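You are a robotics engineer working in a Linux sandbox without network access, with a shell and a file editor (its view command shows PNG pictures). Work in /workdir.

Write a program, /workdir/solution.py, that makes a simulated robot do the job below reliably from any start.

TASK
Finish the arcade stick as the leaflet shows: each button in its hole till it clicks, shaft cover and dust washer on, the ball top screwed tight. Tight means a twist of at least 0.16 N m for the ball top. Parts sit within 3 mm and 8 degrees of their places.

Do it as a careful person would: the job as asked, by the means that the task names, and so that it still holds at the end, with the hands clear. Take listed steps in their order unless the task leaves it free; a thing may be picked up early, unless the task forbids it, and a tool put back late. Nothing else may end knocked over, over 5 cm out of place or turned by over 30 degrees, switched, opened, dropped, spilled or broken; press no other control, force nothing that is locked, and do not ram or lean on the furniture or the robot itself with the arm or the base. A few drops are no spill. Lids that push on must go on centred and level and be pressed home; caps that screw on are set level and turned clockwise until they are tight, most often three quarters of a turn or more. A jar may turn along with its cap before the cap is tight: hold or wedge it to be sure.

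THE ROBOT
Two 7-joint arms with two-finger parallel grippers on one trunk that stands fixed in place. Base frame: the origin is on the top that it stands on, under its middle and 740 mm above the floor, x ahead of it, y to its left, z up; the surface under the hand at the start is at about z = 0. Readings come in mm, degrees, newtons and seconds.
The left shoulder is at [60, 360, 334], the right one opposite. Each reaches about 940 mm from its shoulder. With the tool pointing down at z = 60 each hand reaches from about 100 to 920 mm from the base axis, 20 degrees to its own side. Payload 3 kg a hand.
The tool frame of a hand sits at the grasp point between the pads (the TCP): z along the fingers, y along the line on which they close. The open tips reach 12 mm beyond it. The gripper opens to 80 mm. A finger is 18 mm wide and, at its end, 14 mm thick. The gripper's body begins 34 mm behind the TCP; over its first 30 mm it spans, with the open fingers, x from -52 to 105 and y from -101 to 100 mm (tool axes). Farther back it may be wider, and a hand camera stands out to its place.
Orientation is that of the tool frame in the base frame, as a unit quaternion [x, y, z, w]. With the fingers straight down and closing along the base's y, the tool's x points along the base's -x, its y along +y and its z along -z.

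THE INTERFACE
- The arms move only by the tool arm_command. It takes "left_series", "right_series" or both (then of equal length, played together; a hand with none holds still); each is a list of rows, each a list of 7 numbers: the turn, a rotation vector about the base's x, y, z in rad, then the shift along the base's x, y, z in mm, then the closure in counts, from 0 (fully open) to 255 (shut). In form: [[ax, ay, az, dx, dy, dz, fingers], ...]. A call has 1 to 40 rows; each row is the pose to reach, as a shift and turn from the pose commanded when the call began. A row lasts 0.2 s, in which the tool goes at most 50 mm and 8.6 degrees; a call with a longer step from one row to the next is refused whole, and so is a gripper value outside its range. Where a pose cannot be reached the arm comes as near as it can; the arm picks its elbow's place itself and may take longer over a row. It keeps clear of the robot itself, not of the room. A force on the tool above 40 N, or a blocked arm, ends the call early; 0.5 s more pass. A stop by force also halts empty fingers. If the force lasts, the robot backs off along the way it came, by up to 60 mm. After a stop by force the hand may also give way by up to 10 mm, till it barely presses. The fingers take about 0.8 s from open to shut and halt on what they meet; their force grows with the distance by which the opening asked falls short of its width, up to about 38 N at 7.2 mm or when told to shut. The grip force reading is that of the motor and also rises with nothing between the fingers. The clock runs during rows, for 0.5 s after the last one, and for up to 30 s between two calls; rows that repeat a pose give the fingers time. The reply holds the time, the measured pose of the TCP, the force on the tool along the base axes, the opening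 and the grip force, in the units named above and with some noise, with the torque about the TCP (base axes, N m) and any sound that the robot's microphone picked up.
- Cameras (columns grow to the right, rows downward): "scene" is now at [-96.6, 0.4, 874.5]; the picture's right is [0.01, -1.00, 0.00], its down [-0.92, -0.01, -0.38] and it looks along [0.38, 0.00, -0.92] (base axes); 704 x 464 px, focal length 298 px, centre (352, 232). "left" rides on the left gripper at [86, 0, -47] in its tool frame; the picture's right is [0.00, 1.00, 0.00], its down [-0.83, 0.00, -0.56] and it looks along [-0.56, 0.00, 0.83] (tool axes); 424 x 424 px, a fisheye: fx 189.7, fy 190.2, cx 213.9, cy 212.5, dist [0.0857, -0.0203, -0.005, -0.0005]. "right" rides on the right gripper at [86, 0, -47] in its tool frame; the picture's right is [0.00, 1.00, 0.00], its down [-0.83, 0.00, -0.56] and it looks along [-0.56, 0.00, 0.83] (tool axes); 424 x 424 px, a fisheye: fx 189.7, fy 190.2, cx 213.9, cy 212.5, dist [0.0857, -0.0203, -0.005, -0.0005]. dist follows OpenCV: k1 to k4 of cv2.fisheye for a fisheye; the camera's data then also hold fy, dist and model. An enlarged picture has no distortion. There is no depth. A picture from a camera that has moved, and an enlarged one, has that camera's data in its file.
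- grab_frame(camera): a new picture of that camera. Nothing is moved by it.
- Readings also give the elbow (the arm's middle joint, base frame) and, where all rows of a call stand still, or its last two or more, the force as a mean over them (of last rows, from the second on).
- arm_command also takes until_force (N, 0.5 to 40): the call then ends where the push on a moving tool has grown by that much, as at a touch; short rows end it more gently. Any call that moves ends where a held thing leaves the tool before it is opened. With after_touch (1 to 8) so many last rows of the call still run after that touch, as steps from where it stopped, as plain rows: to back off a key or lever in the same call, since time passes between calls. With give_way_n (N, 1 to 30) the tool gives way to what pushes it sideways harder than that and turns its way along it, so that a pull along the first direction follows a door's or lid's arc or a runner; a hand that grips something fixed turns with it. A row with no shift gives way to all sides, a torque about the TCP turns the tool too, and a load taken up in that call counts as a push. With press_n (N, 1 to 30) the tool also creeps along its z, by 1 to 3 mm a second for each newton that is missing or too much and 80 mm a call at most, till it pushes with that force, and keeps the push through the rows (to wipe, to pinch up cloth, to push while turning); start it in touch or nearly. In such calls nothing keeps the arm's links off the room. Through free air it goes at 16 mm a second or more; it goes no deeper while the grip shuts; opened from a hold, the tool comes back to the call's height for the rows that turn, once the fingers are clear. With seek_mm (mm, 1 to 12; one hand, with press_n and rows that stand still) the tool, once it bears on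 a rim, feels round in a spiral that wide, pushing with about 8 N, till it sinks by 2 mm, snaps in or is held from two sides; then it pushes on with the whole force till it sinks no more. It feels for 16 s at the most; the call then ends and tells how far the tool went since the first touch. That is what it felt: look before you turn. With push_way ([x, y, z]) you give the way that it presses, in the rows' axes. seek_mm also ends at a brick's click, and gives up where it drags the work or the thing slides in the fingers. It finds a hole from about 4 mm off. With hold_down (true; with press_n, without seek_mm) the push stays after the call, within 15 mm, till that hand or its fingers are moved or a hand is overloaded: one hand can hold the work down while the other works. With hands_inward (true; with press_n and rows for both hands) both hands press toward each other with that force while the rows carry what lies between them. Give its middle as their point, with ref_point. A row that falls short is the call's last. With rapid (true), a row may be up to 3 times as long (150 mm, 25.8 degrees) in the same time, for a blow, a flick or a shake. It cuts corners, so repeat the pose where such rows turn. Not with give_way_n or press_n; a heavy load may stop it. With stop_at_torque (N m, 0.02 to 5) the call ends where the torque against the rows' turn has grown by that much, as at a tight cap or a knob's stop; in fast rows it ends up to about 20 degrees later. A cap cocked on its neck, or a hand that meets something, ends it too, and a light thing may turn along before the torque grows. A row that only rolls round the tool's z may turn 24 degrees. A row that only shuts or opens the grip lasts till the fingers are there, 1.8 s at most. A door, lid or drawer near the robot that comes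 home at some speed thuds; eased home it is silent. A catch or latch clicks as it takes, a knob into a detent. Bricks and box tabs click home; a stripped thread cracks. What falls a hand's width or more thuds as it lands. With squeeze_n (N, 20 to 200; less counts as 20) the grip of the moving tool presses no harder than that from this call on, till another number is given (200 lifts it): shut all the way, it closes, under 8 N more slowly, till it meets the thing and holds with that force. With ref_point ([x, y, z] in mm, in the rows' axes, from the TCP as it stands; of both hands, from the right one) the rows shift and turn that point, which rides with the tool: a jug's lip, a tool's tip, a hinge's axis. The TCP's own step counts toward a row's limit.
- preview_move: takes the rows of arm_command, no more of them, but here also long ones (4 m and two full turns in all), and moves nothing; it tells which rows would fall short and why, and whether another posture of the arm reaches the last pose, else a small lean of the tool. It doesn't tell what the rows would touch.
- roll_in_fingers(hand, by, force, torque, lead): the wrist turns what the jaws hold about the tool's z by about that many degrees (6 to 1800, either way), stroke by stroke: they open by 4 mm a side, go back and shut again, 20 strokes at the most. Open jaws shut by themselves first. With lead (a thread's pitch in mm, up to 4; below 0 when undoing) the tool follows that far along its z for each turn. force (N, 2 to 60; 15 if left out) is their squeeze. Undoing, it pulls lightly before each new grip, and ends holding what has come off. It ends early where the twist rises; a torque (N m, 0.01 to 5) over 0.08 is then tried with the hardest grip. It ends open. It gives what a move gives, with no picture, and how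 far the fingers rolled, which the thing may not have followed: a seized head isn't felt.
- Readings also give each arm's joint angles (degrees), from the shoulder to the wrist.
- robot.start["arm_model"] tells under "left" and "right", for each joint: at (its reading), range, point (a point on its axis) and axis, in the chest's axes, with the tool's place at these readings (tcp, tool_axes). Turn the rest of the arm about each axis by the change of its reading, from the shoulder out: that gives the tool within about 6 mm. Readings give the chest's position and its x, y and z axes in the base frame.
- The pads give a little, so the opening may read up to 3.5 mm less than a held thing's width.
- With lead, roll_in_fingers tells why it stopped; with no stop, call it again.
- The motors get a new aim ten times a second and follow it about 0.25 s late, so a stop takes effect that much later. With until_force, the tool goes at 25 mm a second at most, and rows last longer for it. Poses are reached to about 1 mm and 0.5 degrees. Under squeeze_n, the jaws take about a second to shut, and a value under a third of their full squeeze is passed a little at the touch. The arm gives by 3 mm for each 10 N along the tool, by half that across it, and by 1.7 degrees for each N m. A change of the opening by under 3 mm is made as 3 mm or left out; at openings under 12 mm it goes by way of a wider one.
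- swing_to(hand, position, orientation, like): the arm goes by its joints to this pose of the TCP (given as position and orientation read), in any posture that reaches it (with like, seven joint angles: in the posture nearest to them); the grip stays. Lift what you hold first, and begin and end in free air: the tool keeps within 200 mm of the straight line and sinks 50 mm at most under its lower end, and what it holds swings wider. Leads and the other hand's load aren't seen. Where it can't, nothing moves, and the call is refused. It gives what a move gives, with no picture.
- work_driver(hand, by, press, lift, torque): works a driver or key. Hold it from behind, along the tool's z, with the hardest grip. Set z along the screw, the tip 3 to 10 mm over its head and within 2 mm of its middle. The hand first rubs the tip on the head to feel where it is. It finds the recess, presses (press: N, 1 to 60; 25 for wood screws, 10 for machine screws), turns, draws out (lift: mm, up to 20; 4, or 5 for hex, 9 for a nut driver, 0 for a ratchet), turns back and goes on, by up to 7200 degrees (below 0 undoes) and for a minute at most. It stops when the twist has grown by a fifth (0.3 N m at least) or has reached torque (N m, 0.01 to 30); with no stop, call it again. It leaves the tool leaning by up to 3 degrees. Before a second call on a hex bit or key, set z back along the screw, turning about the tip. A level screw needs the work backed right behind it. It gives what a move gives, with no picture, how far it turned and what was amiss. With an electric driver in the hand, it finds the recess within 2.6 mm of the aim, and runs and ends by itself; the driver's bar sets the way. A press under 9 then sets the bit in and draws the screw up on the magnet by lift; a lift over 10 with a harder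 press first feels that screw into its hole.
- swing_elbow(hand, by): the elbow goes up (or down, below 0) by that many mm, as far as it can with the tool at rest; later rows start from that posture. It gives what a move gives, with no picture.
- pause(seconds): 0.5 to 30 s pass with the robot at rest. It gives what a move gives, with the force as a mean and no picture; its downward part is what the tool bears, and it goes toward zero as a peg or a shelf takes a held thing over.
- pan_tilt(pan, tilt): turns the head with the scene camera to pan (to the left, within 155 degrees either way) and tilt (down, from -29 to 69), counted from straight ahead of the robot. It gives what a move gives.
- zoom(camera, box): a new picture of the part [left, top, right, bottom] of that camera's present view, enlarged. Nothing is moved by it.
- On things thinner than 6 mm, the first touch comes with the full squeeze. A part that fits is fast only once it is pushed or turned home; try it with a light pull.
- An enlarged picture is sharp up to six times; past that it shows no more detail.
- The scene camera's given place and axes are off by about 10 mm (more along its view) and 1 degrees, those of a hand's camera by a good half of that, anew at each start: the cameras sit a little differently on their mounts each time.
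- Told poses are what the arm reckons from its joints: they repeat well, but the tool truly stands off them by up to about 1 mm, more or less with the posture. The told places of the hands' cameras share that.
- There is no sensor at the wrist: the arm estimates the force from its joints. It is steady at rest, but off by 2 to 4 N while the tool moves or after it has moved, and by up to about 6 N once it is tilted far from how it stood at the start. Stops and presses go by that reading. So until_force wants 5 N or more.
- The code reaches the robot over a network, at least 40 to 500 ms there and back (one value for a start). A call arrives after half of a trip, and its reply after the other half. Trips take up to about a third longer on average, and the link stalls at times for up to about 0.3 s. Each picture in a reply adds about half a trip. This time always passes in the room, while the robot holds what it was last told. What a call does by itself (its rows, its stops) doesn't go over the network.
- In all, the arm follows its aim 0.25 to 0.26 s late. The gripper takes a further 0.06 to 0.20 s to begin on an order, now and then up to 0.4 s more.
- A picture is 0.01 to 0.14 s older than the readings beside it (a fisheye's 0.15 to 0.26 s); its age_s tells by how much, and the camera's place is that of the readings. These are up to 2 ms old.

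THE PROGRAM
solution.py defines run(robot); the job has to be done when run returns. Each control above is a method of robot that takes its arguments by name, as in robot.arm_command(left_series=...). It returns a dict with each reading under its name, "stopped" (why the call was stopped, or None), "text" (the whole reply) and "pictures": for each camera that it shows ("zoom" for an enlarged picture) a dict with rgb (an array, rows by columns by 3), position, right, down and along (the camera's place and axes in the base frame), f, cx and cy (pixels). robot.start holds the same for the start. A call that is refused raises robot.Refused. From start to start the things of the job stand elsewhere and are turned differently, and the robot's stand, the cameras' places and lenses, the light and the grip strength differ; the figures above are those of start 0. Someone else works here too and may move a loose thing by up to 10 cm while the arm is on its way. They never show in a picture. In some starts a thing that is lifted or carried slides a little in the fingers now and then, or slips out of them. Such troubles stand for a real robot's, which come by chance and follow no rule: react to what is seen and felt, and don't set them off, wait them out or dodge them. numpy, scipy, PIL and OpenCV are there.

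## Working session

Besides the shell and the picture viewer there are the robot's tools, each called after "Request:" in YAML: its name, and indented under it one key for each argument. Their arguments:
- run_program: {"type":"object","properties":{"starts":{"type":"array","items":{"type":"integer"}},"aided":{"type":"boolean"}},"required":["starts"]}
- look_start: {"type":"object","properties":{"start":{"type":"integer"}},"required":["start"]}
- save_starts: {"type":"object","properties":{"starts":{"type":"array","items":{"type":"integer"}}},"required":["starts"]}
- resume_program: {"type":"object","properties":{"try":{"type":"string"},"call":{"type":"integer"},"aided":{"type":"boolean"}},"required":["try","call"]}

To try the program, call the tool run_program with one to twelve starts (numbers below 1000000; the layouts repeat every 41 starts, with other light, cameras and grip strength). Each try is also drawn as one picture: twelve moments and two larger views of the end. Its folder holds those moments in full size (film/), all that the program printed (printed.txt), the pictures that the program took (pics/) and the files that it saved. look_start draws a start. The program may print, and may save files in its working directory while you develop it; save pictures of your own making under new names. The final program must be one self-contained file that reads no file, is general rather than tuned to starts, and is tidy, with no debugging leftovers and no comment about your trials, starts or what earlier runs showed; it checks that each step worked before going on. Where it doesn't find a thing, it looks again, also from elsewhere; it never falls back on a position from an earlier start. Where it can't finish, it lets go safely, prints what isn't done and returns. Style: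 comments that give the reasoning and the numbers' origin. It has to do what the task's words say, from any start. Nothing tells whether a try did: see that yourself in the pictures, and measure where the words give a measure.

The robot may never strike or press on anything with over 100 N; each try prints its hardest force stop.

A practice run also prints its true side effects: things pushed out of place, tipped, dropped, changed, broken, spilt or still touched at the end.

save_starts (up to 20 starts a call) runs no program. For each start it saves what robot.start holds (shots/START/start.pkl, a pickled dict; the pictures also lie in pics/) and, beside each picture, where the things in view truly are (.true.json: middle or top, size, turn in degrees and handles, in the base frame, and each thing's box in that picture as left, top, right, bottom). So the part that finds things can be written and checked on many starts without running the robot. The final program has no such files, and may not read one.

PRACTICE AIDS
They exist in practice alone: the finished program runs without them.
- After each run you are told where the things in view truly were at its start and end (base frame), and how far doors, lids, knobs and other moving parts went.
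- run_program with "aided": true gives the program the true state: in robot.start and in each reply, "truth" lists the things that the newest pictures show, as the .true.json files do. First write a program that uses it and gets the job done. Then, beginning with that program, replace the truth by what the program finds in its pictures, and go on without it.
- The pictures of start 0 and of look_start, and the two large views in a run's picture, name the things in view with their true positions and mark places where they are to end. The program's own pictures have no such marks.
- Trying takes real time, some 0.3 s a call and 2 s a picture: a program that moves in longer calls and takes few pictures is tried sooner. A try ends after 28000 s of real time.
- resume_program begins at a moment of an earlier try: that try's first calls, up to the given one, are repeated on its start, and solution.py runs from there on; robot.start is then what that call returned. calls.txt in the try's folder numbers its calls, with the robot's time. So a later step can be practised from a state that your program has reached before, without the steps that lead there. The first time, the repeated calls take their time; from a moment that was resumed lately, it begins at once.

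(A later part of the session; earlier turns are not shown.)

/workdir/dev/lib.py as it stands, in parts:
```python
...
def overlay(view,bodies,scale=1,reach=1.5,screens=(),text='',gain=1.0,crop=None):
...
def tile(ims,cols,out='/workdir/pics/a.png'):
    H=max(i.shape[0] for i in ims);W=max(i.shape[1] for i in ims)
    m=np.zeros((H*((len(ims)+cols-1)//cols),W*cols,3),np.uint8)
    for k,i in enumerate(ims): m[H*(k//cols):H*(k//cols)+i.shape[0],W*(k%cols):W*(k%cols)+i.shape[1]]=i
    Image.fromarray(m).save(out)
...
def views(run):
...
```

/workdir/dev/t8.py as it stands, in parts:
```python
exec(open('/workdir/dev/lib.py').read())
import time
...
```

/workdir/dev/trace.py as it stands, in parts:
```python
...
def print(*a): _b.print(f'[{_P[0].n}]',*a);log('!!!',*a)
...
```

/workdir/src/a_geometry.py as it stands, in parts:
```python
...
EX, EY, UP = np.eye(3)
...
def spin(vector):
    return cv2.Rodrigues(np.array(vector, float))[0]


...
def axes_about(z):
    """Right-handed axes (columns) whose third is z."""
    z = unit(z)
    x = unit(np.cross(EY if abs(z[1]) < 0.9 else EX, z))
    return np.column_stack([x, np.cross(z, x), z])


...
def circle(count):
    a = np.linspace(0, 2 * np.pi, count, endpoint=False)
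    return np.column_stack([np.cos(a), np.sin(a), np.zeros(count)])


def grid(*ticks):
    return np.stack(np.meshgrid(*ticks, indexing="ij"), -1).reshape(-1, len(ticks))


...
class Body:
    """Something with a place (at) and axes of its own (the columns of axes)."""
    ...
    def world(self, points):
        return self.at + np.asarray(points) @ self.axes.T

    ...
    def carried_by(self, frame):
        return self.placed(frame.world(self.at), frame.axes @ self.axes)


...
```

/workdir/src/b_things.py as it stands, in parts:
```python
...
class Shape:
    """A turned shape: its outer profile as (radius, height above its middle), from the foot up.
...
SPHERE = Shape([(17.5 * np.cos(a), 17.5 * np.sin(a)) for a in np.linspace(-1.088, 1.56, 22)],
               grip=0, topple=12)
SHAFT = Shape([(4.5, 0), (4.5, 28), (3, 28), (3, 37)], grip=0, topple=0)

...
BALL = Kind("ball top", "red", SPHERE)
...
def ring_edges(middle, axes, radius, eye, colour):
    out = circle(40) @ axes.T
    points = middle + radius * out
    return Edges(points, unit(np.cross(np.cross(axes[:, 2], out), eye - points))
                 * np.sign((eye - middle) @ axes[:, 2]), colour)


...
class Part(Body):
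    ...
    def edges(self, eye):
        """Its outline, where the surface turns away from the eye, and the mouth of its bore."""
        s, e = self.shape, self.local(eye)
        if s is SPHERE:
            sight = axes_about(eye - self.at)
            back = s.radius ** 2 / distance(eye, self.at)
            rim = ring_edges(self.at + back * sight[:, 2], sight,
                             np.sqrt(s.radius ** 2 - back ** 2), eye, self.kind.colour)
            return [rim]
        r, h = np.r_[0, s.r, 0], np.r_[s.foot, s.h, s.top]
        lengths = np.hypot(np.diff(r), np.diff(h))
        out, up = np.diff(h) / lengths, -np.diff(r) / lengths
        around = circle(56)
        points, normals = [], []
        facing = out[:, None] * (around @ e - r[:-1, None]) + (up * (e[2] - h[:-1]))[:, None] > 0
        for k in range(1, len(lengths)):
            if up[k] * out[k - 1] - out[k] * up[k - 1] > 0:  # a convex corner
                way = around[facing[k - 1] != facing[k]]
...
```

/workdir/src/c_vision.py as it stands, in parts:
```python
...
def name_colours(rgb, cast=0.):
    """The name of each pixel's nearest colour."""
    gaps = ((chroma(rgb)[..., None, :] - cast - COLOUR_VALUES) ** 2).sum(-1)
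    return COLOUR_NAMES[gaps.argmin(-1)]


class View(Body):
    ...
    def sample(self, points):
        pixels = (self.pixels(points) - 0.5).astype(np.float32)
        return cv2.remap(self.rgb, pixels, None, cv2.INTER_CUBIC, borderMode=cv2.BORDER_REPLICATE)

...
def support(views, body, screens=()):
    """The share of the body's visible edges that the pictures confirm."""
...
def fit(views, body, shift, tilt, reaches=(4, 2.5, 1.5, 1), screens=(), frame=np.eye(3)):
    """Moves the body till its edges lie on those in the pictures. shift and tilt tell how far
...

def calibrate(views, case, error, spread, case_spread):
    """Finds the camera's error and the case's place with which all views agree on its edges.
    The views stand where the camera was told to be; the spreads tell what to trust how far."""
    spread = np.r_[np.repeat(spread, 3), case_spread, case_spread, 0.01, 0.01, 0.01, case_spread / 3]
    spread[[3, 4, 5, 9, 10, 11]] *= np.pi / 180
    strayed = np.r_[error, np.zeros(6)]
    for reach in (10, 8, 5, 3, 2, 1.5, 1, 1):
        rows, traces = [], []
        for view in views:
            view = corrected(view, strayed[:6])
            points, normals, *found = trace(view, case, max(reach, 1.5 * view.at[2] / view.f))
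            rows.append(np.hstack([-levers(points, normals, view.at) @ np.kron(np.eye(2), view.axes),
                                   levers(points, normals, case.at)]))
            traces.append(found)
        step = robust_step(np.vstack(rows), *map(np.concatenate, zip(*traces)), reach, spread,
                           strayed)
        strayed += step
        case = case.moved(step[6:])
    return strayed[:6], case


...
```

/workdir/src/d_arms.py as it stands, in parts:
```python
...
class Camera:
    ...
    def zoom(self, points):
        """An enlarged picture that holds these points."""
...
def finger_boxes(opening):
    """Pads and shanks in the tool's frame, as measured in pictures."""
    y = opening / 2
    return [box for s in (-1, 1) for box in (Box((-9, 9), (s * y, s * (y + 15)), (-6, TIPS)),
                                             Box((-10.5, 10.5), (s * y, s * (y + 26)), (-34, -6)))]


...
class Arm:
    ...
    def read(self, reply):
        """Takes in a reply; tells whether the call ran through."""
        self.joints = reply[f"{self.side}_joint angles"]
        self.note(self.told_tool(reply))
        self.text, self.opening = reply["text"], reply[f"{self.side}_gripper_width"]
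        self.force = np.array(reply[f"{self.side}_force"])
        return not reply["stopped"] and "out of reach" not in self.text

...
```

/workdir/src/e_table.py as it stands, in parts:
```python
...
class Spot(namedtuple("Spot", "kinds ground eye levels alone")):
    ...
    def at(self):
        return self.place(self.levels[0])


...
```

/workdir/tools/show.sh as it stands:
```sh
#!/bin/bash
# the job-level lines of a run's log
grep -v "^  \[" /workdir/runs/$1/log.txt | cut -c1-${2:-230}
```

```bash
cd /workdir; for s in 0 6 18 9; do echo "== $s"; tools/show.sh 020_start$s 210 | grep -v "^CALIB\|^SURVEY\|^  \|Traceback"; done
```

```text
== 0
PLACE [ 416. -294.    0.]
CHOOSE right [ 416. -294.   34.] yaw 105 pitch -36.0 cost 11.2 best 6.7 crowd 0.0 way [400, 200, 64]
TOUCH -36 [ 415.7 -294.2   16.1] -35.80446994612278 [-3.8  4.3  2.1]
CHOOSE right [ 416. -294.   34.] yaw 105 pitch -30.0 cost 0.3 best 0.3 crowd 0.0 way [135, 135, 64]
TOUCH -30 [ 416.2 -294.    15.3] -30.181506941796208 [-1.6  1.2  0.8]
CHOOSE right [ 416. -294.   34.] yaw -60 pitch 57.0 cost 25.5 best 0.3 crowd 0.0 way [200, 200, 64]
TOUCH 57 [ 416.4 -293.6   19.2] 56.92521850978651 [-2.9  1.9  1.3]
<run_path>.Setback: no free way is in reach

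CPU 7.835527726
== 6
BALL [([421.0, 214.0, 16.0], 175, 160.0)]
CHOOSE right [417.74 213.8   23.93] yaw 195 pitch 30.0 cost 83.1 best 4.9 crowd 0.0 way [399, 135, 79]
EXAMINE ball top spot off [-1.91  0.16 -1.5 ] true tilt 175 | found ball top [420.16 213.02  15.44] tilt 0.0 off [-0.84 -0.98 -0.56] true tilt 175 [('red', 0, 0.83), ('bal', 0, 0.85), ('ora', 0, 0.28)]
CHOOSE right [418.81 212.65  23.87] yaw 195 pitch 30.0 cost 75.9 best 0.5 crowd 0.0 way [135, 135, 79]
ROUTE 3
ROUTE 5
BALL [([361.0, -82.0, 219.0], 88, -7.0)]
CHOOSE right [ 402.   -318.79   23.87] yaw 90 pitch 42.0 cost 2.4 best 1.8 crowd 0.0 way [220, 220, 135, 135, 53]
BALL down 42 42 [([403.0, -323.0, 16.0], 168, 56.0)]
BALL down 42 42 [([403.0, -323.0, 16.0], 168, 56.0)]
BALL [([403.0, -323.0, 16.0], 168, 56.0)]
CHOOSE right [ 407.86 -323.21   18.51] yaw -15 pitch 3.0 cost 8.3 best 8.3 crowd 0.0 way [401, 135, 78]
EXAMINE ball top spot off [ 5.01 -0.25 -1.5 ] true tilt 168 | found ball top [ 403.03 -323.15   15.32] tilt 0.0 off [ 0.03 -0.15 -0.68] true tilt 168 [('red', 0, 0.4), ('bal', 0, 0.85), ('ora', 0, 0.33)]
CHOOSE right [ 402.88 -323.11   18.33] yaw -15 pitch 3.0 cost 5.9 best 5.9 crowd 0.0 way [135, 135, 78]
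ROUTE 5
ROUTE 5
BALL [([360.0, -87.0, 219.0], 109, 165.0)]
CHOOSE right [ 401.48 -320.04   18.39] yaw 105 pitch 48.0 cost 2.8 best 1.9 crowd 0.0 way [219, 135, 48]
BALL down 48 48 [([406.0, -323.0, 16.0], 152, -177.0)]
BALL down 48 48 [([406.0, -323.0, 16.0], 152, -177.0)]
BALL [([406.0, -323.0, 16.0], 152, -177.0)]
CHOOSE right [ 411.14 -322.83   18.51] yaw -15 pitch 3.0 cost 7.4 best 7.4 crowd 0.0 way [399, 135, 78]
EXAMINE ball top spot off [ 5.29  0.13 -1.5 ] true tilt 152 | found ball top [ 406.17 -323.17   15.4 ] tilt 0.0 off [ 0.17 -0.17 -0.6 ] true tilt 152 [('red', 0, 0.41), ('bal', 0, 0.83), ('ora', 0, 0.32)]
CHOOSE right [ 406.02 -323.13   18.41] yaw -15 pitch 3.0 cost 5.0 best 5.0 crowd 0.0 way [135, 135, 78]
ROUTE 5
ROUTE 5
BALL [([361.0, -88.0, 218.0], 100, -45.0)]
CHOOSE right [ 430.   -255.81   18.55] yaw 90 pitch -27.0 cost 14.2 best 2.2 crowd 0.0 way [219, 219, 135, 135, 48]
BALL down -30 -27 [([423.0, -259.0, 15.0], 108, -50.0)]
BALL down -30 -27 [([423.0, -259.0, 15.0], 108, -50.0)]
BALL [([423.0, -259.0, 15.0], 108, -50.0)]
CHOOSE right [ 426.16 -258.83   18.5 ] yaw 15 pitch 0.0 cost 5.2 best 4.6 crowd 0.0 way [400, 200, 78]
EXAMINE ball top spot off [ 3.16  0.17 -0.5 ] true tilt 108 | found ball top [ 422.2  -259.58   15.27] tilt 0.0 off [-0.8  -0.58  0.27] true tilt 108 [('red', 0, 0.39), ('bal', 0, 0.83), ('ora', 0, 0.33)]
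CHOOSE right [ 422.2  -259.58   18.27] yaw 15 pitch 0.0 cost 0.5 best 0.5 crowd 0.0 way [135, 135, 78]
ROUTE 5
ROUTE 5
BALL [([360.0, -86.0, 220.0], 59, 38.0)]
CHOOSE right [ 401.52 -320.21   18.06] yaw 105 pitch 45.0 cost 2.8 best 1.9 crowd 0.0 way [220, 220, 135, 135, 48]
BALL down 45 45 [([399.0, -322.0, 16.0], 153, 6.0)]
BALL down 45 45 [([399.0, -322.0, 16.0], 153, 6.0)]
BALL [([399.0, -322.0, 16.0], 153, 6.0)]
CHOOSE right [ 404.52 -323.09   18.51] yaw -15 pitch 3.0 cost 9.2 best 9.2 crowd 0.0 way [400, 135, 78]
EXAMINE ball top spot off [ 5.67 -1.13 -1.5 ] true tilt 153 | found ball top [ 399.07 -322.88   15.45] tilt 0.0 off [ 0.07 -0.88 -0.55] true tilt 153 [('red', 0, 0.4), ('bal', 0, 0.83), ('ora', 0, 0.28)]
CHOOSE right [ 398.92 -322.84   18.46] yaw -15 pitch 3.0 cost 7.0 best 7.0 crowd 0.0 way [135, 135, 78]
ROUTE 5
ROUTE 5
BALL [([359.0, -87.0, 218.0], 142, 114.0)]
CHOOSE right [ 472.   -331.07   18.72] yaw 90 pitch 20.0 cost 2.7 best 1.9 crowd 0.0 way [219, 219, 135, 135, 48]
BALL down 20 20 [([473.0, -339.0, 16.0], 153, 108.0)]
BALL down 20 20 [([473.0, -339.0, 16.0], 153, 108.0)]
CPU 35.314627453
== 18
BALL [([396.0, 240.0, 15.0], 108, 145.0)]
CHOOSE right [395.31 241.84  18.51] yaw 90 pitch -3.0 cost 17.6 best 7.4 crowd 0.0 way [399, 399, 200, 200, 78]
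EXAMINE ball top spot off [-0.69  1.68 -0.5 ] true tilt 108 | found ball top [396.66 241.24  15.19] tilt 0.0 off [0.66 1.24 0.19] true tilt 108 [('red', 0, 0.38), ('bal', 0, 0.82), ('ora', 0, 0.36)]
CHOOSE right [396.66 241.4   18.2 ] yaw 90 pitch -3.0 cost 4.1 best 0.5 crowd 0.0 way [135, 135, 78]
ROUTE 3
ROUTE 5
BALL [([359.0, -87.0, 218.0], 153, 138.0)]
CHOOSE right [ 473.23 -452.67   18.23] yaw 120 pitch 42.0 cost 4.0 best 2.8 crowd 0.0 way [220, 200, 48]
BALL down 42 42 [([469.0, -451.0, 17.0], 56, -133.0)]
BALL down 42 42 [([469.0, -451.0, 17.0], 56, -133.0)]
BALL [([469.0, -451.0, 17.0], 56, -133.0)]
CHOOSE right [ 473.36 -450.61   18.5 ] yaw -15 pitch 0.0 cost 3.8 best 3.8 crowd 0.0 way [399, 135, 78]
EXAMINE ball top spot off [ 4.36  0.39 -2.5 ] true tilt 56 | found ball top [ 470.14 -450.88   15.61] tilt 0.0 off [ 1.14  0.12 -1.39] true tilt 56 [('red', 0, 0.37), ('bal', 0, 0.85), ('ora', 0, 0.27)]
CHOOSE right [ 470.14 -450.88   18.61] yaw -15 pitch 0.0 cost 0.5 best 0.5 crowd 0.0 way [135, 135, 78]
ROUTE 5
ROUTE 5
BALL [([361.0, -89.0, 219.0], 66, 41.0)]
CHOOSE right [ 407.58 -433.58   17.26] yaw 15 pitch 48.0 cost 4.7 best 2.8 crowd 0.0 way [300, 300, 300, 300, 47]
BALL down 48 48 [([412.0, -445.0, 15.0], 108, -139.0)]
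BALL down 48 48 [([412.0, -445.0, 15.0], 108, -139.0)]
BALL [([412.0, -445.0, 15.0], 108, -139.0)]
CHOOSE right [ 415.24 -443.86   18.51] yaw -15 pitch 3.0 cost 21.2 best 4.7 crowd 0.0 way [400, 135, 78]
EXAMINE ball top spot off [ 3.39  1.1  -0.5 ] true tilt 108 | found ball top [ 412.26 -444.3    15.3 ] tilt 0.0 off [0.26 0.7  0.3 ] true tilt 108 [('red', 0, 0.42), ('bal', 0, 0.84), ('ora', 0, 0.31)]
CHOOSE right [ 412.11 -444.3    18.31] yaw 180 pitch -3.0 cost 24.8 best 1.7 crowd 0.0 way [135, 135, 78]
EXAMINE ball top spot off [ 3.39  1.1  -0.5 ] true tilt 108 | found ball top [ 411.94 -444.07   15.24] tilt 0.0 off [-0.06  0.93  0.24] true tilt 108 [('red', 0, 0.37), ('bal', 0, 0.93), ('ora', 0, 0.35)]
CHOOSE right [ 411.79 -444.07   18.25] yaw 180 pitch -3.0 cost 20.9 best 2.6 crowd 0.0 way [135, 135, 78]
ROUTE 3
ROUTE 5
BALL [([359.0, -88.0, 218.0], 143, 126.0)]
CHOOSE right [ 486.   -384.41   18.27] yaw 90 pitch -27.0 cost 15.0 best 2.8 crowd 0.0 way [219, 200, 48]
BALL down -30 -27 [([486.0, -378.0, 15.0], 108, 131.0)]
BALL down -30 -27 [([486.0, -378.0, 15.0], 108, 131.0)]
BALL [([486.0, -378.0, 15.0], 108, 131.0)]
CHOOSE right [ 490.47 -376.74   18.51] yaw 90 pitch -3.0 cost 7.4 best 4.1 crowd 0.0 way [399, 135, 78]
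EXAMINE ball top spot off [ 4.47  1.1  -0.5 ] true tilt 108 | found ball top [ 487.19 -376.66   15.29] tilt 0.0 off [1.19 1.34 0.29] true tilt 108 [('red', 0, 0.37), ('bal', 0, 0.79), ('ora', 0, 0.23)]
CHOOSE right [ 487.27 -376.53   18.3 ] yaw 60 pitch -3.0 cost 2.3 best 0.5 crowd 0.0 way [135, 135, 78]
EXAMINE ball top spot off [ 4.47  1.1  -0.5 ] true tilt 108 | found ball top [ 487.65 -377.16   15.44] tilt 0.0 off [1.65 0.84 0.44] true tilt 108 [('red', 0, 0.38), ('bal', 0, 0.85), ('ora', 0, 0.36)]
CHOOSE right [ 487.72 -377.03   18.45] yaw 60 pitch -3.0 cost 1.7 best 0.5 crowd 0.0 way [135, 135, 78]
ROUTE 3
ROUTE 5
BALL [([359.0, -88.0, 218.0], 163, 147.0)]
CHOOSE right [ 419.79 -365.03   17.64] yaw -30 pitch 45.0 cost 29.2 best 2.8 crowd 0.0 way [219, 219, 135, 135, 47]
BALL down 45 45 [([416.0, -367.0, 17.0], 56, 69.0)]
BALL down 45 45 [([416.0, -367.0, 17.0], 56, 69.0)]
BALL [([416.0, -367.0, 17.0], 56, 69.0)]
CHOOSE right [ 420.77 -367.46   18.51] yaw 15 pitch 3.0 cost 7.7 best 5.2 crowd 0.0 way [399, 135, 78]
EXAMINE ball top spot off [ 4.92 -0.42 -2.5 ] true tilt 56 | found ball top [ 418.26 -367.15   15.34] tilt 0.0 off [ 2.26 -0.15 -1.66] true tilt 56 [('red', 0, 0.37), ('bal', 0, 0.89), ('ora', 0, 0.32)]
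CHOOSE right [ 418.11 -367.19   18.35] yaw 15 pitch 3.0 cost 7.2 best 2.1 crowd 0.0 way [135, 135, 78]
ROUTE 5
ROUTE 5
BALL [([360.0, -89.0, 219.0], 104, 145.0)]
CHOOSE right [537.71 297.92  18.6 ] yaw 195 pitch 20.0 cost 27.1 best 2.8 crowd 0.0 way [300, 300, 48]
BALL down 20 20 [([544.0, 299.0, 17.0], 56, -108.0)]
BALL down 20 20 [([544.0, 299.0, 17.0], 56, -108.0)]
CPU 35.422219998
== 9
BALL [([107.0, 251.0, 16.0], 0, 2.0)]
CHOOSE left [ 366.07 -202.94   18.5 ] yaw 0 pitch 0.0 cost 8.0 best 8.0 crowd 0.0 way [400, 400, 135, 135, 78]
EXAMINE ball top spot off [ 259.07 -453.94   -1.5 ] true tilt 0 | found red button [ 366.47 -204.37   14.12] tilt 0.7 off [ 0.47 -0.37  0.12] true tilt 0 [('red', 0, 0.77), ('bal', 0, 0.35), ('ora', 0, 0.36)]
<run_path>.Setback: no ball top is at [ 366. -203.]

CPU 10.064776846
```

```bash
cd /workdir; cat > dev/t9.py <<'E'
exec(open('/workdir/dev/lib.py').read())
ims=[]
for r in sys.argv[1:]:
    V=views(r);ks=[k for k in sorted(V) if k>40]
    for k in ks:
        d=V[k]
        if d['tool'].at[2]>200:
            b=[o for o in d['truth'] if 'ball' in o['name']]
            im=cv2.resize(d['rgb'],(212,212),interpolation=cv2.INTER_AREA);cv2.putText(im,f"{k} {d['side']} {b and b[0]['tilt']}",(3,12),0,.4,(255,255,0));ims.append(im)
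tile(ims,7)
E
python3 dev/t9.py 020_start6 020_start18
```

```text
(no output)
```

View /workdir/pics/a.png

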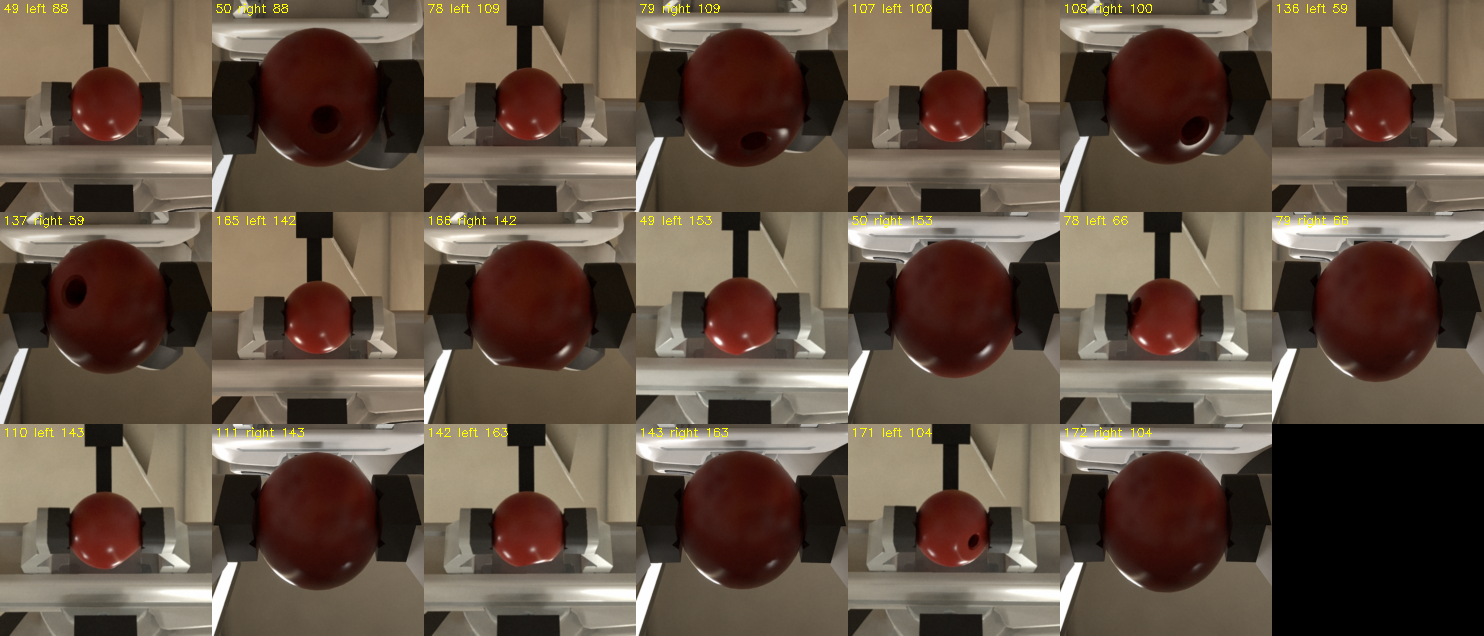

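```bash
cd /workdir; python3 - <<'E'
def sub(f,a,b,n=1):
    s=open(f).read();assert s.count(a)>=1,(f,a);open(f,'w').write(s.replace(a,b,n))
sub('src/b_things.py','''            rim = ring_edges(self.at + back * sight[:, 2], sight,
                             np.sqrt(s.radius ** 2 - back ** 2), eye, self.kind.colour)
            return [rim]
''','''            rim = ring_edges(self.at + back * sight[:, 2], sight,
                             np.sqrt(s.radius ** 2 - back ** 2), eye, self.kind.colour)
            return [rim] + [ring_edges(self.foot, self.axes, SOCKET, eye, "dark")] * (e[2] < s.foot)
''')
sub('src/b_things.py','''SHAFT = Shape(''','''SOCKET = 3.2  # the radius of that hole
SHAFT = Shape(''')
sub('src/c_vision.py','''def calibrate(''','''def find_socket(view, ball):
    """The ball, turned so that its hole is where the picture shows it; None if it shows none."""
    # Seen more than 65 degrees off its axis, the hole is too thin a slit.
    sight = axes_about(view.at - ball.at)
    turns = [v for v in grid(*[np.radians(np.arange(-66, 67, 2.5))] * 2, [0.]) if v @ v < 1.3]
    frames = np.array([sight @ spin(v) for v in turns])
    flat = np.vstack([0.5 * SOCKET * circle(6), 1.7 * SOCKET * circle(12)]) - SPHERE.foot * UP
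    points = ball.at + np.einsum("nij,kj->nki", frames, flat)
    rgb = view.sample(points)
    dark = (rgb[:, :6, 0].mean(1) + 3) / (np.sort(rgb[:, 6:, 0])[:, 2] + 3)
    hidden = view.hidden(points[:, :6].reshape(-1, 3), view.screens).reshape(-1, 6).any(1)
    dark[hidden | ((name_colours(rgb[:, 6:]) == "red").mean(1) < 0.6)] = 1
    if dark.min() > 0.75:  # shading alone gives 0.9 and more, the hole about 0.5
        return None
    ball = Part(BALL, ball.at, -frames[dark.argmin()][:, 2])
    return fit([view], ball, 1, 10, (2, 1.5, 1, 1))


def calibrate(''')
E
cat > dev/t10.py <<'E'
exec(open('/workdir/dev/lib.py').read().replace("    if dark.min() > 0.75:","    global DM;DM=dark.min()\n    if dark.min() > 0.75:"))
src=open('/workdir/src/c_vision.py').read().replace("    if dark.min() > 0.75:","    global DM;DM=dark.min()\n    if dark.min() > 0.75:");exec(src)
ims=[]
for r in sys.argv[1:]:
    V=views(r);ks=[k for k in sorted(V) if k>40];last=None
    for k in ks:
        d=V[k];b=[o for o in d['truth'] if 'ball' in o['name']]
        if not b: continue
        v=d['view'];ball=Part(BALL,b[0]['centre'])
        for (t,op,h) in d['arms']:
            v.screens+= [x.carried_by(Body(*t[1:3])) for x in finger_boxes(op)]
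            if h: ball=Part(BALL,Body(*t[1:3]).world(h[1]))
        ball=Part(BALL,ball.at,v.at-ball.at)
        ball=fit([v],ball,3,.01,(5,3,2,1,1));s=support([v],ball);f=find_socket(v,ball)
        ims.append(overlay(v,[f or ball],text=f"{k} true {b[0]['tilt']} s{s:.2f}\nd{DM:.2f} "+(f'tilt {f.tilt:.0f}' if f else ''),crop=150,gain=1.5))
tile(ims,11)
E
python3 dev/t10.py 020_start6 020_start18
```

```text
Traceback (most recent call last):
  File "/workdir/dev/t10.py", line 14, in <module>
    ball=fit([v],ball,3,.01,(5,3,2,1,1));s=support([v],ball);f=find_socket(v,ball)
  File "<string>", line 143, in fit
  File "<string>", line 71, in trace
  File "<string>", line 251, in edges
TypeError: can't multiply sequence by non-int of type 'numpy.bool'
```

View /workdir/pics/a.png

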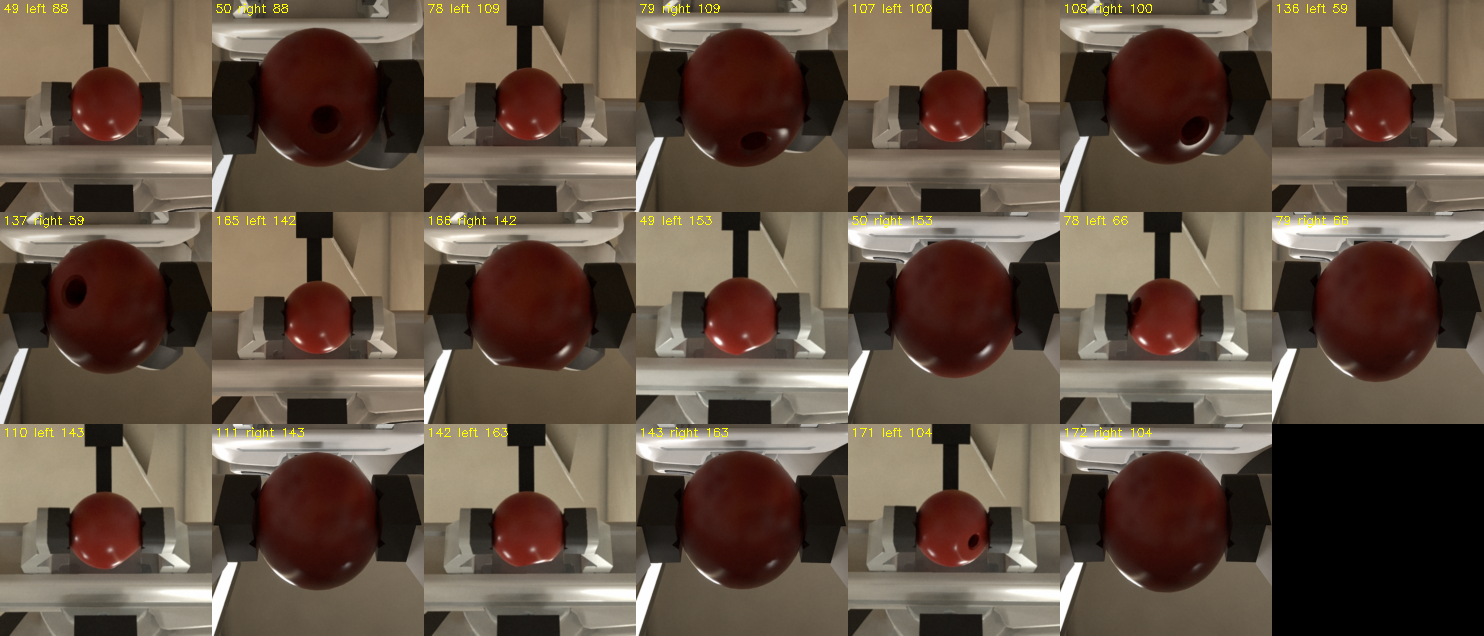

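```bash
cd /workdir; python3 - <<'E'
def sub(f,a,b,n=1):
    s=open(f).read();assert s.count(a)>=1,(f,a);open(f,'w').write(s.replace(a,b,n))
sub('src/b_things.py','''            return [rim] + [ring_edges(self.foot, self.axes, SOCKET, eye, "dark")] * (e[2] < s.foot)
''','''            socket = ring_edges(self.foot, self.axes, SOCKET, eye, "dark")
            return [rim, socket] if e[2] < s.foot else [rim]
''')
E
python3 dev/t10.py 020_start6 020_start18 && echo ok
```

```text
ok
```

View /workdir/pics/a.png

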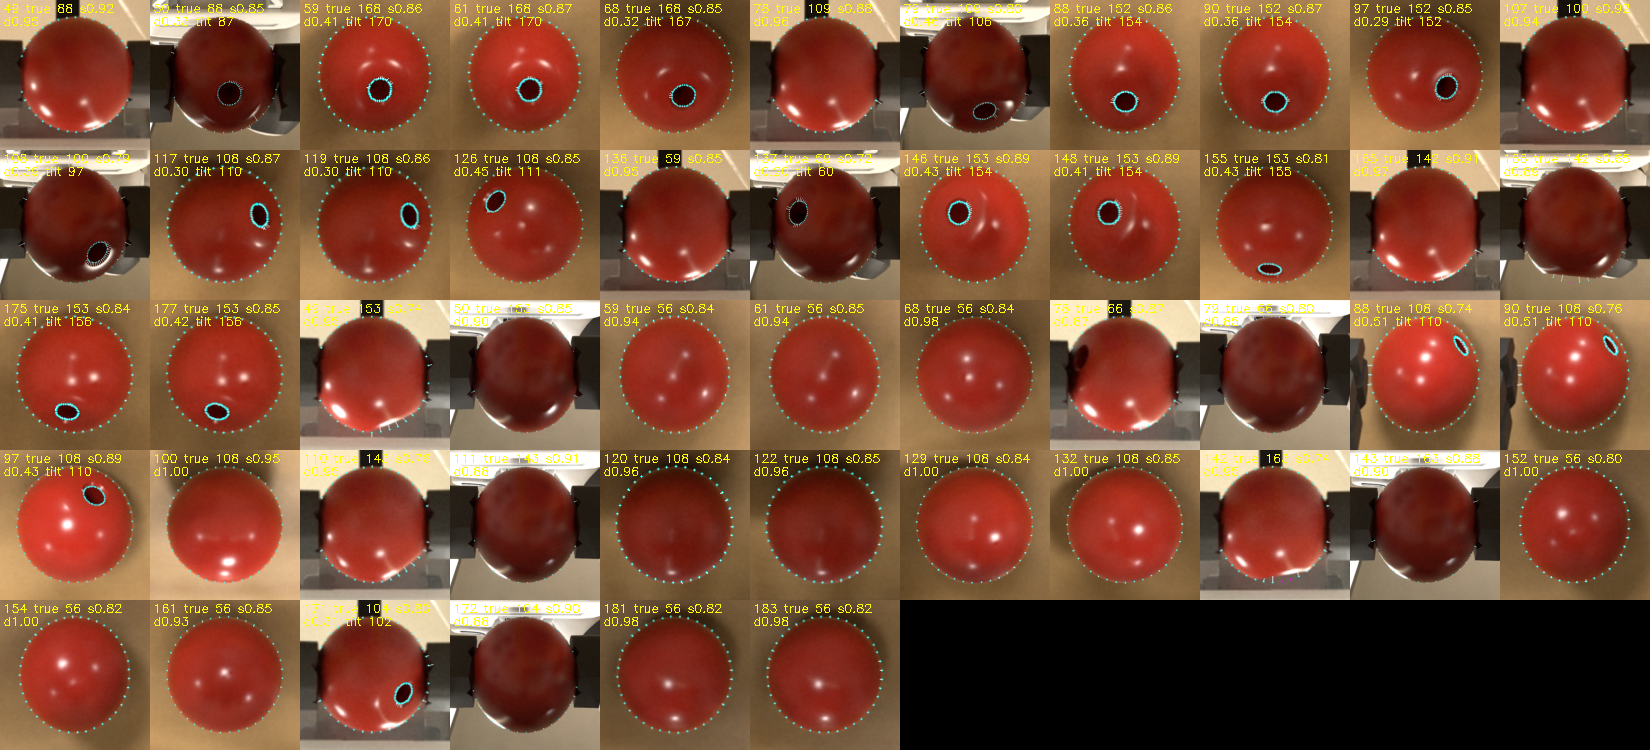

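```bash
cd /workdir; tools/show.sh 020_start9 260 | grep "SURVEY" | tail -1; grep -n "pitch\|\[4[0-9]\]" runs/020_start0/log.txt | tail -12 | cut -c1-260; python3 - <<'E'
from PIL import Image
import glob
f=sorted(glob.glob('runs/020_start9/pics/*zoom.png'))[-2];a=Image.open(f);print(f,a.size)
g=sorted(glob.glob('runs/020_start6/film/*'));print(g)
a.resize((1056,696)).save('pics/a.png')
E
```

```text
SURVEY red(62,81) red(109,250) red(366,-203) red(453,-333) yel(183,233) gre(300,-239) blu(228,-134) blu(241,-237) dus(341,243) sha(460,193) dus(483,473) sha(489,392) board [340.53 243.23  -0.  ]
44:CHOOSE right [ 416. -294.   34.] yaw 105 pitch -36.0 cost 11.2 best 6.7 crowd 0.0 way [400, 200, 64]
49:  [40] preview r every row is in reach
50:CHOOSE right [ 416. -294.   34.] yaw 105 pitch -30.0 cost 0.3 best 0.3 crowd 0.0 way [135, 135, 64]
51:  [41] 91.6s arm r 14  at [416.1, -293.6, 36.8] f [-0.7, 1.7, 0.5] tz 0.03 w 45.1 right joints allow a turn about the tool's z of: [280.0, -50.0]
52:  [42] 97.2s arm r 27 {'until_force': 6} at [416.2, -294.0, 15.3] f [-1.6, 1.2, 0.8] tz 0.0 w 45.1 right joints allow a turn about the tool's z of: [280.0, -40.0] | stopped in row 25 (right hand): the force on the tool changed by as much as was asked; the c
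54:  [43] 98.6s arm r 4  at [415.4, -294.7, 75.1] f [-1.9, 0.9, -2.5] tz -0.13 w 45.1 right joints allow a turn about the tool's z of: [270.0, -50.0]
55:  [44] preview r every row is in reach
56:CHOOSE right [ 416. -294.   34.] yaw -60 pitch 57.0 cost 25.5 best 0.3 crowd 0.0 way [200, 200, 64]
57:  [45] 107.8s arm r 40  at [416.5, -294.1, 36.9] f [-4.1, 2.4, -0.6] tz -0.17 w 45.1 right joints allow a turn about the tool's z of: [110.0, -290.0]
58:  [46] 108.6s arm r 1  at [416.4, -294.0, 37.1] f [-4.1, 2.4, -0.7] tz -0.17 w 45.1 right joints allow a turn about the tool's z of: [110.0, -290.0]
59:  [47] 113.2s arm r 28 {'until_force': 6} at [416.4, -293.6, 19.2] f [-2.9, 1.9, 1.3] tz 0.05 w 45.1 right joints allow a turn about the tool's z of: [110.0, -290.0] | stopped in row 20 (right hand): the force on the tool changed by as much as was asked; th
61:  [48] 114.6s arm r 4  at [415.8, -293.3, 78.8] f [-3.4, 3.3, 0.8] tz -0.05 w 45.1 right joints allow a turn about the tool's z of: [100.0, -300.0]
runs/020_start9/pics/045_zoom.png (704, 464)
['runs/020_start6/film/00_0s.png', 'runs/020_start6/film/01_30s.png', 'runs/020_start6/film/02_62s.png', 'runs/020_start6/film/03_84s.png', 'runs/020_start6/film/04_111s.png', 'runs/020_start6/film/05_133s.png', 'runs/020_start6/film/06_167s.png', 'runs/020_start6/film/07_206s.png', 'runs/020_start6/film/08_269s.png', 'runs/020_start6/film/09_324s.png', 'runs/020_start6/film/10_416s.png', 'runs/020_start6/film/11_474s.png']
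```

View /workdir/pics/a.png

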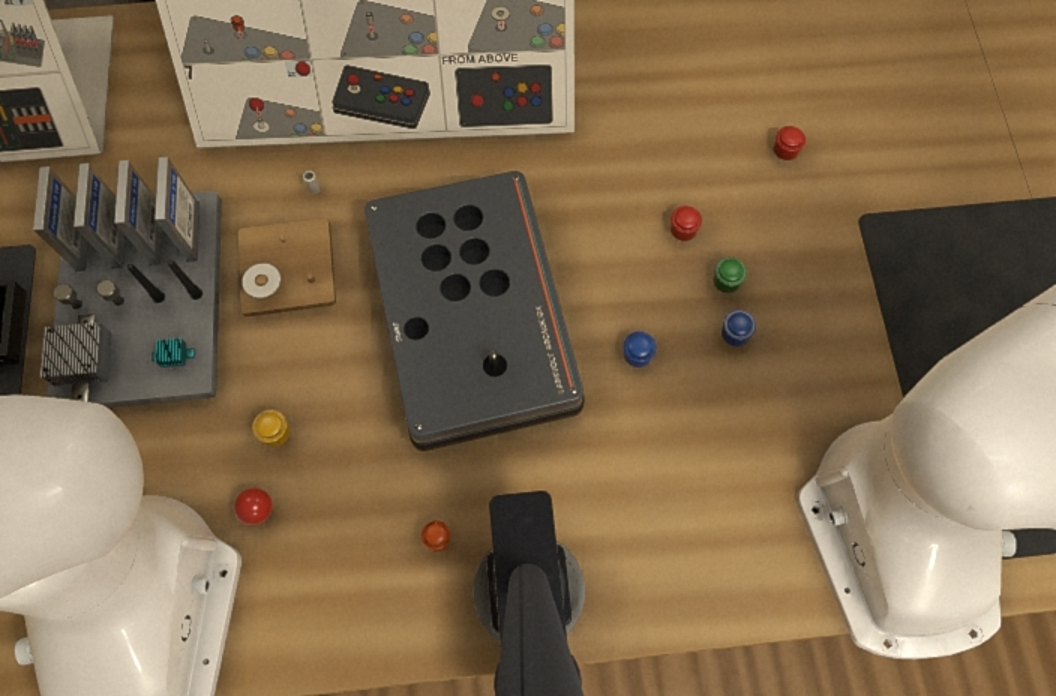

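```bash
cd /workdir; sed -n 1,140p src/g_job.py
```

```text
# ------------------------------------------------------------------------------------- the job

TRUST = 0.45  # the least support of a fit that is acted on; a wrong one gets about 0.3
ATTEMPTS = 9  # for one step; each regrasp and each slip uses one up

# How a part goes on: where its foot meets the case (over the panel), how far it is lowered from
# there, and how far it must have gone to be surely in its hole or over the shaft.
Entry = namedtuple("Entry", "height depth least")
ENTRIES = {COVER: Entry(37, 37, 22), WASHER: Entry(37, 31, 22), BALL: Entry(37, 9, 2)}
BUTTON_ENTRY = Entry(0, 7, 3)


class Job:
    def __init__(self, robot):
        self.robot, self.scene = robot, Camera(robot, "scene")
        self.arms = [Arm(robot, side) for side in ("left", "right")]
        self.done, self.case, self.board, self.table = [], None, None, None
        self.spots, self.ruled_out = [], []
        self.at_seat = False  # whether the present step's part was let go at its seat
        self.ball_axis = UP  # as last known

    # Moving about

    def room(self, without=None):
        spots = [spot for spot in self.spots if spot is not without and spot.alone > 0.6]
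        return Room(self.case, self.board, spots, self.table.guess)

    def other(self, arm):
        return self.arms[arm is self.arms[0]]

    def choose(self, room, options, *over):
        """The least costly option that an arm can reach, and the way to a pose so far over it."""
        failed = []
        for option in by_cost(room, options):
            _, arm, pose, _ = option
            if not any(f.arm is arm and f.pose.steps_to(pose, 30, 20) < 1
                       and crowding(f.pose) < crowding(pose) + 1 for f in failed):
                self.park([self.other(arm)])  # only one arm is over the table at a time
                path = route(room, arm, pose.raised(*over), pose)
                if path:
                    return option, path
                failed.append(option)
            if len(failed) > 40:
                break
        raise Setback("no free way is in reach")

    def park(self, arms):
        for arm in arms:
            if arm.pose.steps_to(arm.home, 10, 5) > 1:
                path = self.table and route(self.room(), arm, arm.home)
                high = at_height(arm.pose.at, arm.home.at[2])
                path = path or [arm.pose.placed(high), arm.pose.placed([LANE_X, *high[1:]]),
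                                arm.home]
                expect(arm.go(*path), "an arm did not get home")

    # Looking

    def survey(self):
        self.park(self.arms)
        view = self.scene.zoom(FIELD)
        if self.case is None or support([view], self.case) < 0.6:
            case = find_case(view, self.done)
            expect(case, "the case is not to be seen")
            self.case = case
        self.table = Survey(view, self.case)
        self.spots = self.table.spots
        for spot in self.spots:
            if WASHER in spot.kinds and spot.alone > 0.8 and spot.levels[0] == Board.SEAT:
                self.board = find_board(view, spot.at) or self.board

    def calibrate_hand(self, arm):
        """Views of the case from all round, near and far, tell how the camera sits on the hand."""
        self.survey()
        room, views, sides = self.room(), [], []
        arm.camera.error = np.zeros(6)
        for side, height in ((-25, 250), (-90, 150), (25, 135), (90, 190), (-55, 190), (55, 150)):
            pose = Pose(at_height(self.case.at, height), arm.easy_yaw(self.case.at) + side)
            # So far back the camera faces the middle of the panel.
            pose = pose.placed(pose.world([0.67 * (height + 47 - PANEL) - 86, 0, 0]))
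            path = route(room, arm, pose) or route(room, arm, pose.placed([330, 0, height]))
            if path:
                arm.travel(*path)
                views.append(arm.look(self.case.world(grid((-105, 115), (-80, 80), [0.]))))
                sides.append(side)
                if len(views) > 3 and np.ptp(sides) > 140:
                    break
        error, case = calibrate(views, *rough_calibration(views, self.case), (8, 1), 10)
        expect(all(support([corrected(view, error)], case) > 0.6 for view in views),
               "the views of the case disagree")
        arm.camera.error, self.case = error, case

    def calibrate_scene(self):
        """The case, as the hands measured it, tells how the scene camera stands."""
        self.park(self.arms)
        self.scene.error = np.zeros(6)
        view = self.scene.zoom(FIELD)
        seen = find_case(view, self.done)
        expect(seen and distance(seen.at, self.case.at) < 60, "the case was moved")
        error = np.r_[(self.case.at - seen.at) @ view.axes, 0, 0, 0]
        self.scene.error, _ = calibrate([view], self.case, error, (12, 1.2), 0.01)

    def likeliest(self, kind):
        """The spot that looks most like this kind and has not been ruled out from near by."""
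        def likeness(spot):
            trust = {k: recognise(self.table.view, k, spot.at, spot.levels[0], 4)[1]
                     for k in spot.kinds}
            return (0.3 + 2 * trust[kind] - max(trust.values())) * spot.alone ** 2

        spots = [spot for spot in self.spots if kind in spot.kinds
                 and all(distance(spot.at, place) > 12 for place in self.ruled_out)]
        return max(spots, key=likeness, default=None)

    def search(self, kind):
        """Looks with the hand cameras at what the scene camera may not see."""
        self.ruled_out = []
        raise Setback(f"no {kind.name} is to be seen")

    def examine(self, arm, spot, kind, near):
        """The part at this spot, as the hand camera sees it from over the grasp."""
        view = arm.look(around(near.at, 42))
        view.screens.append(self.case)
        part, trust = max((recognise(view, k, spot.place(level), level, 7)
                           for k in spot.kinds for level in self.levels(spot)), key=lambda f: f[1])
        if trust < TRUST or part.kind is not kind:
            self.ruled_out.append(spot.at)
            raise Setback(f"no {kind.name} is at {spot.at[:2].round()}")
        return part

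    def levels(self, spot):
        on_board = self.board and self.board.covers(spot.place(Board.HEIGHT))
        return [level for level in spot.levels
                if level != Board.HEIGHT or on_board or WASHER in spot.kinds]

    def measure_held(self, arm):
        """The jaws centre the part, but along their pads it may have slid and turned."""
        view = arm.look(around(arm.tool.world(arm.held.at), 36))
        guess = arm.held.carried_by(arm.tool)
        turning = 0.01 if guess.kind is BALL else (1.5, 6, 1.5)
```

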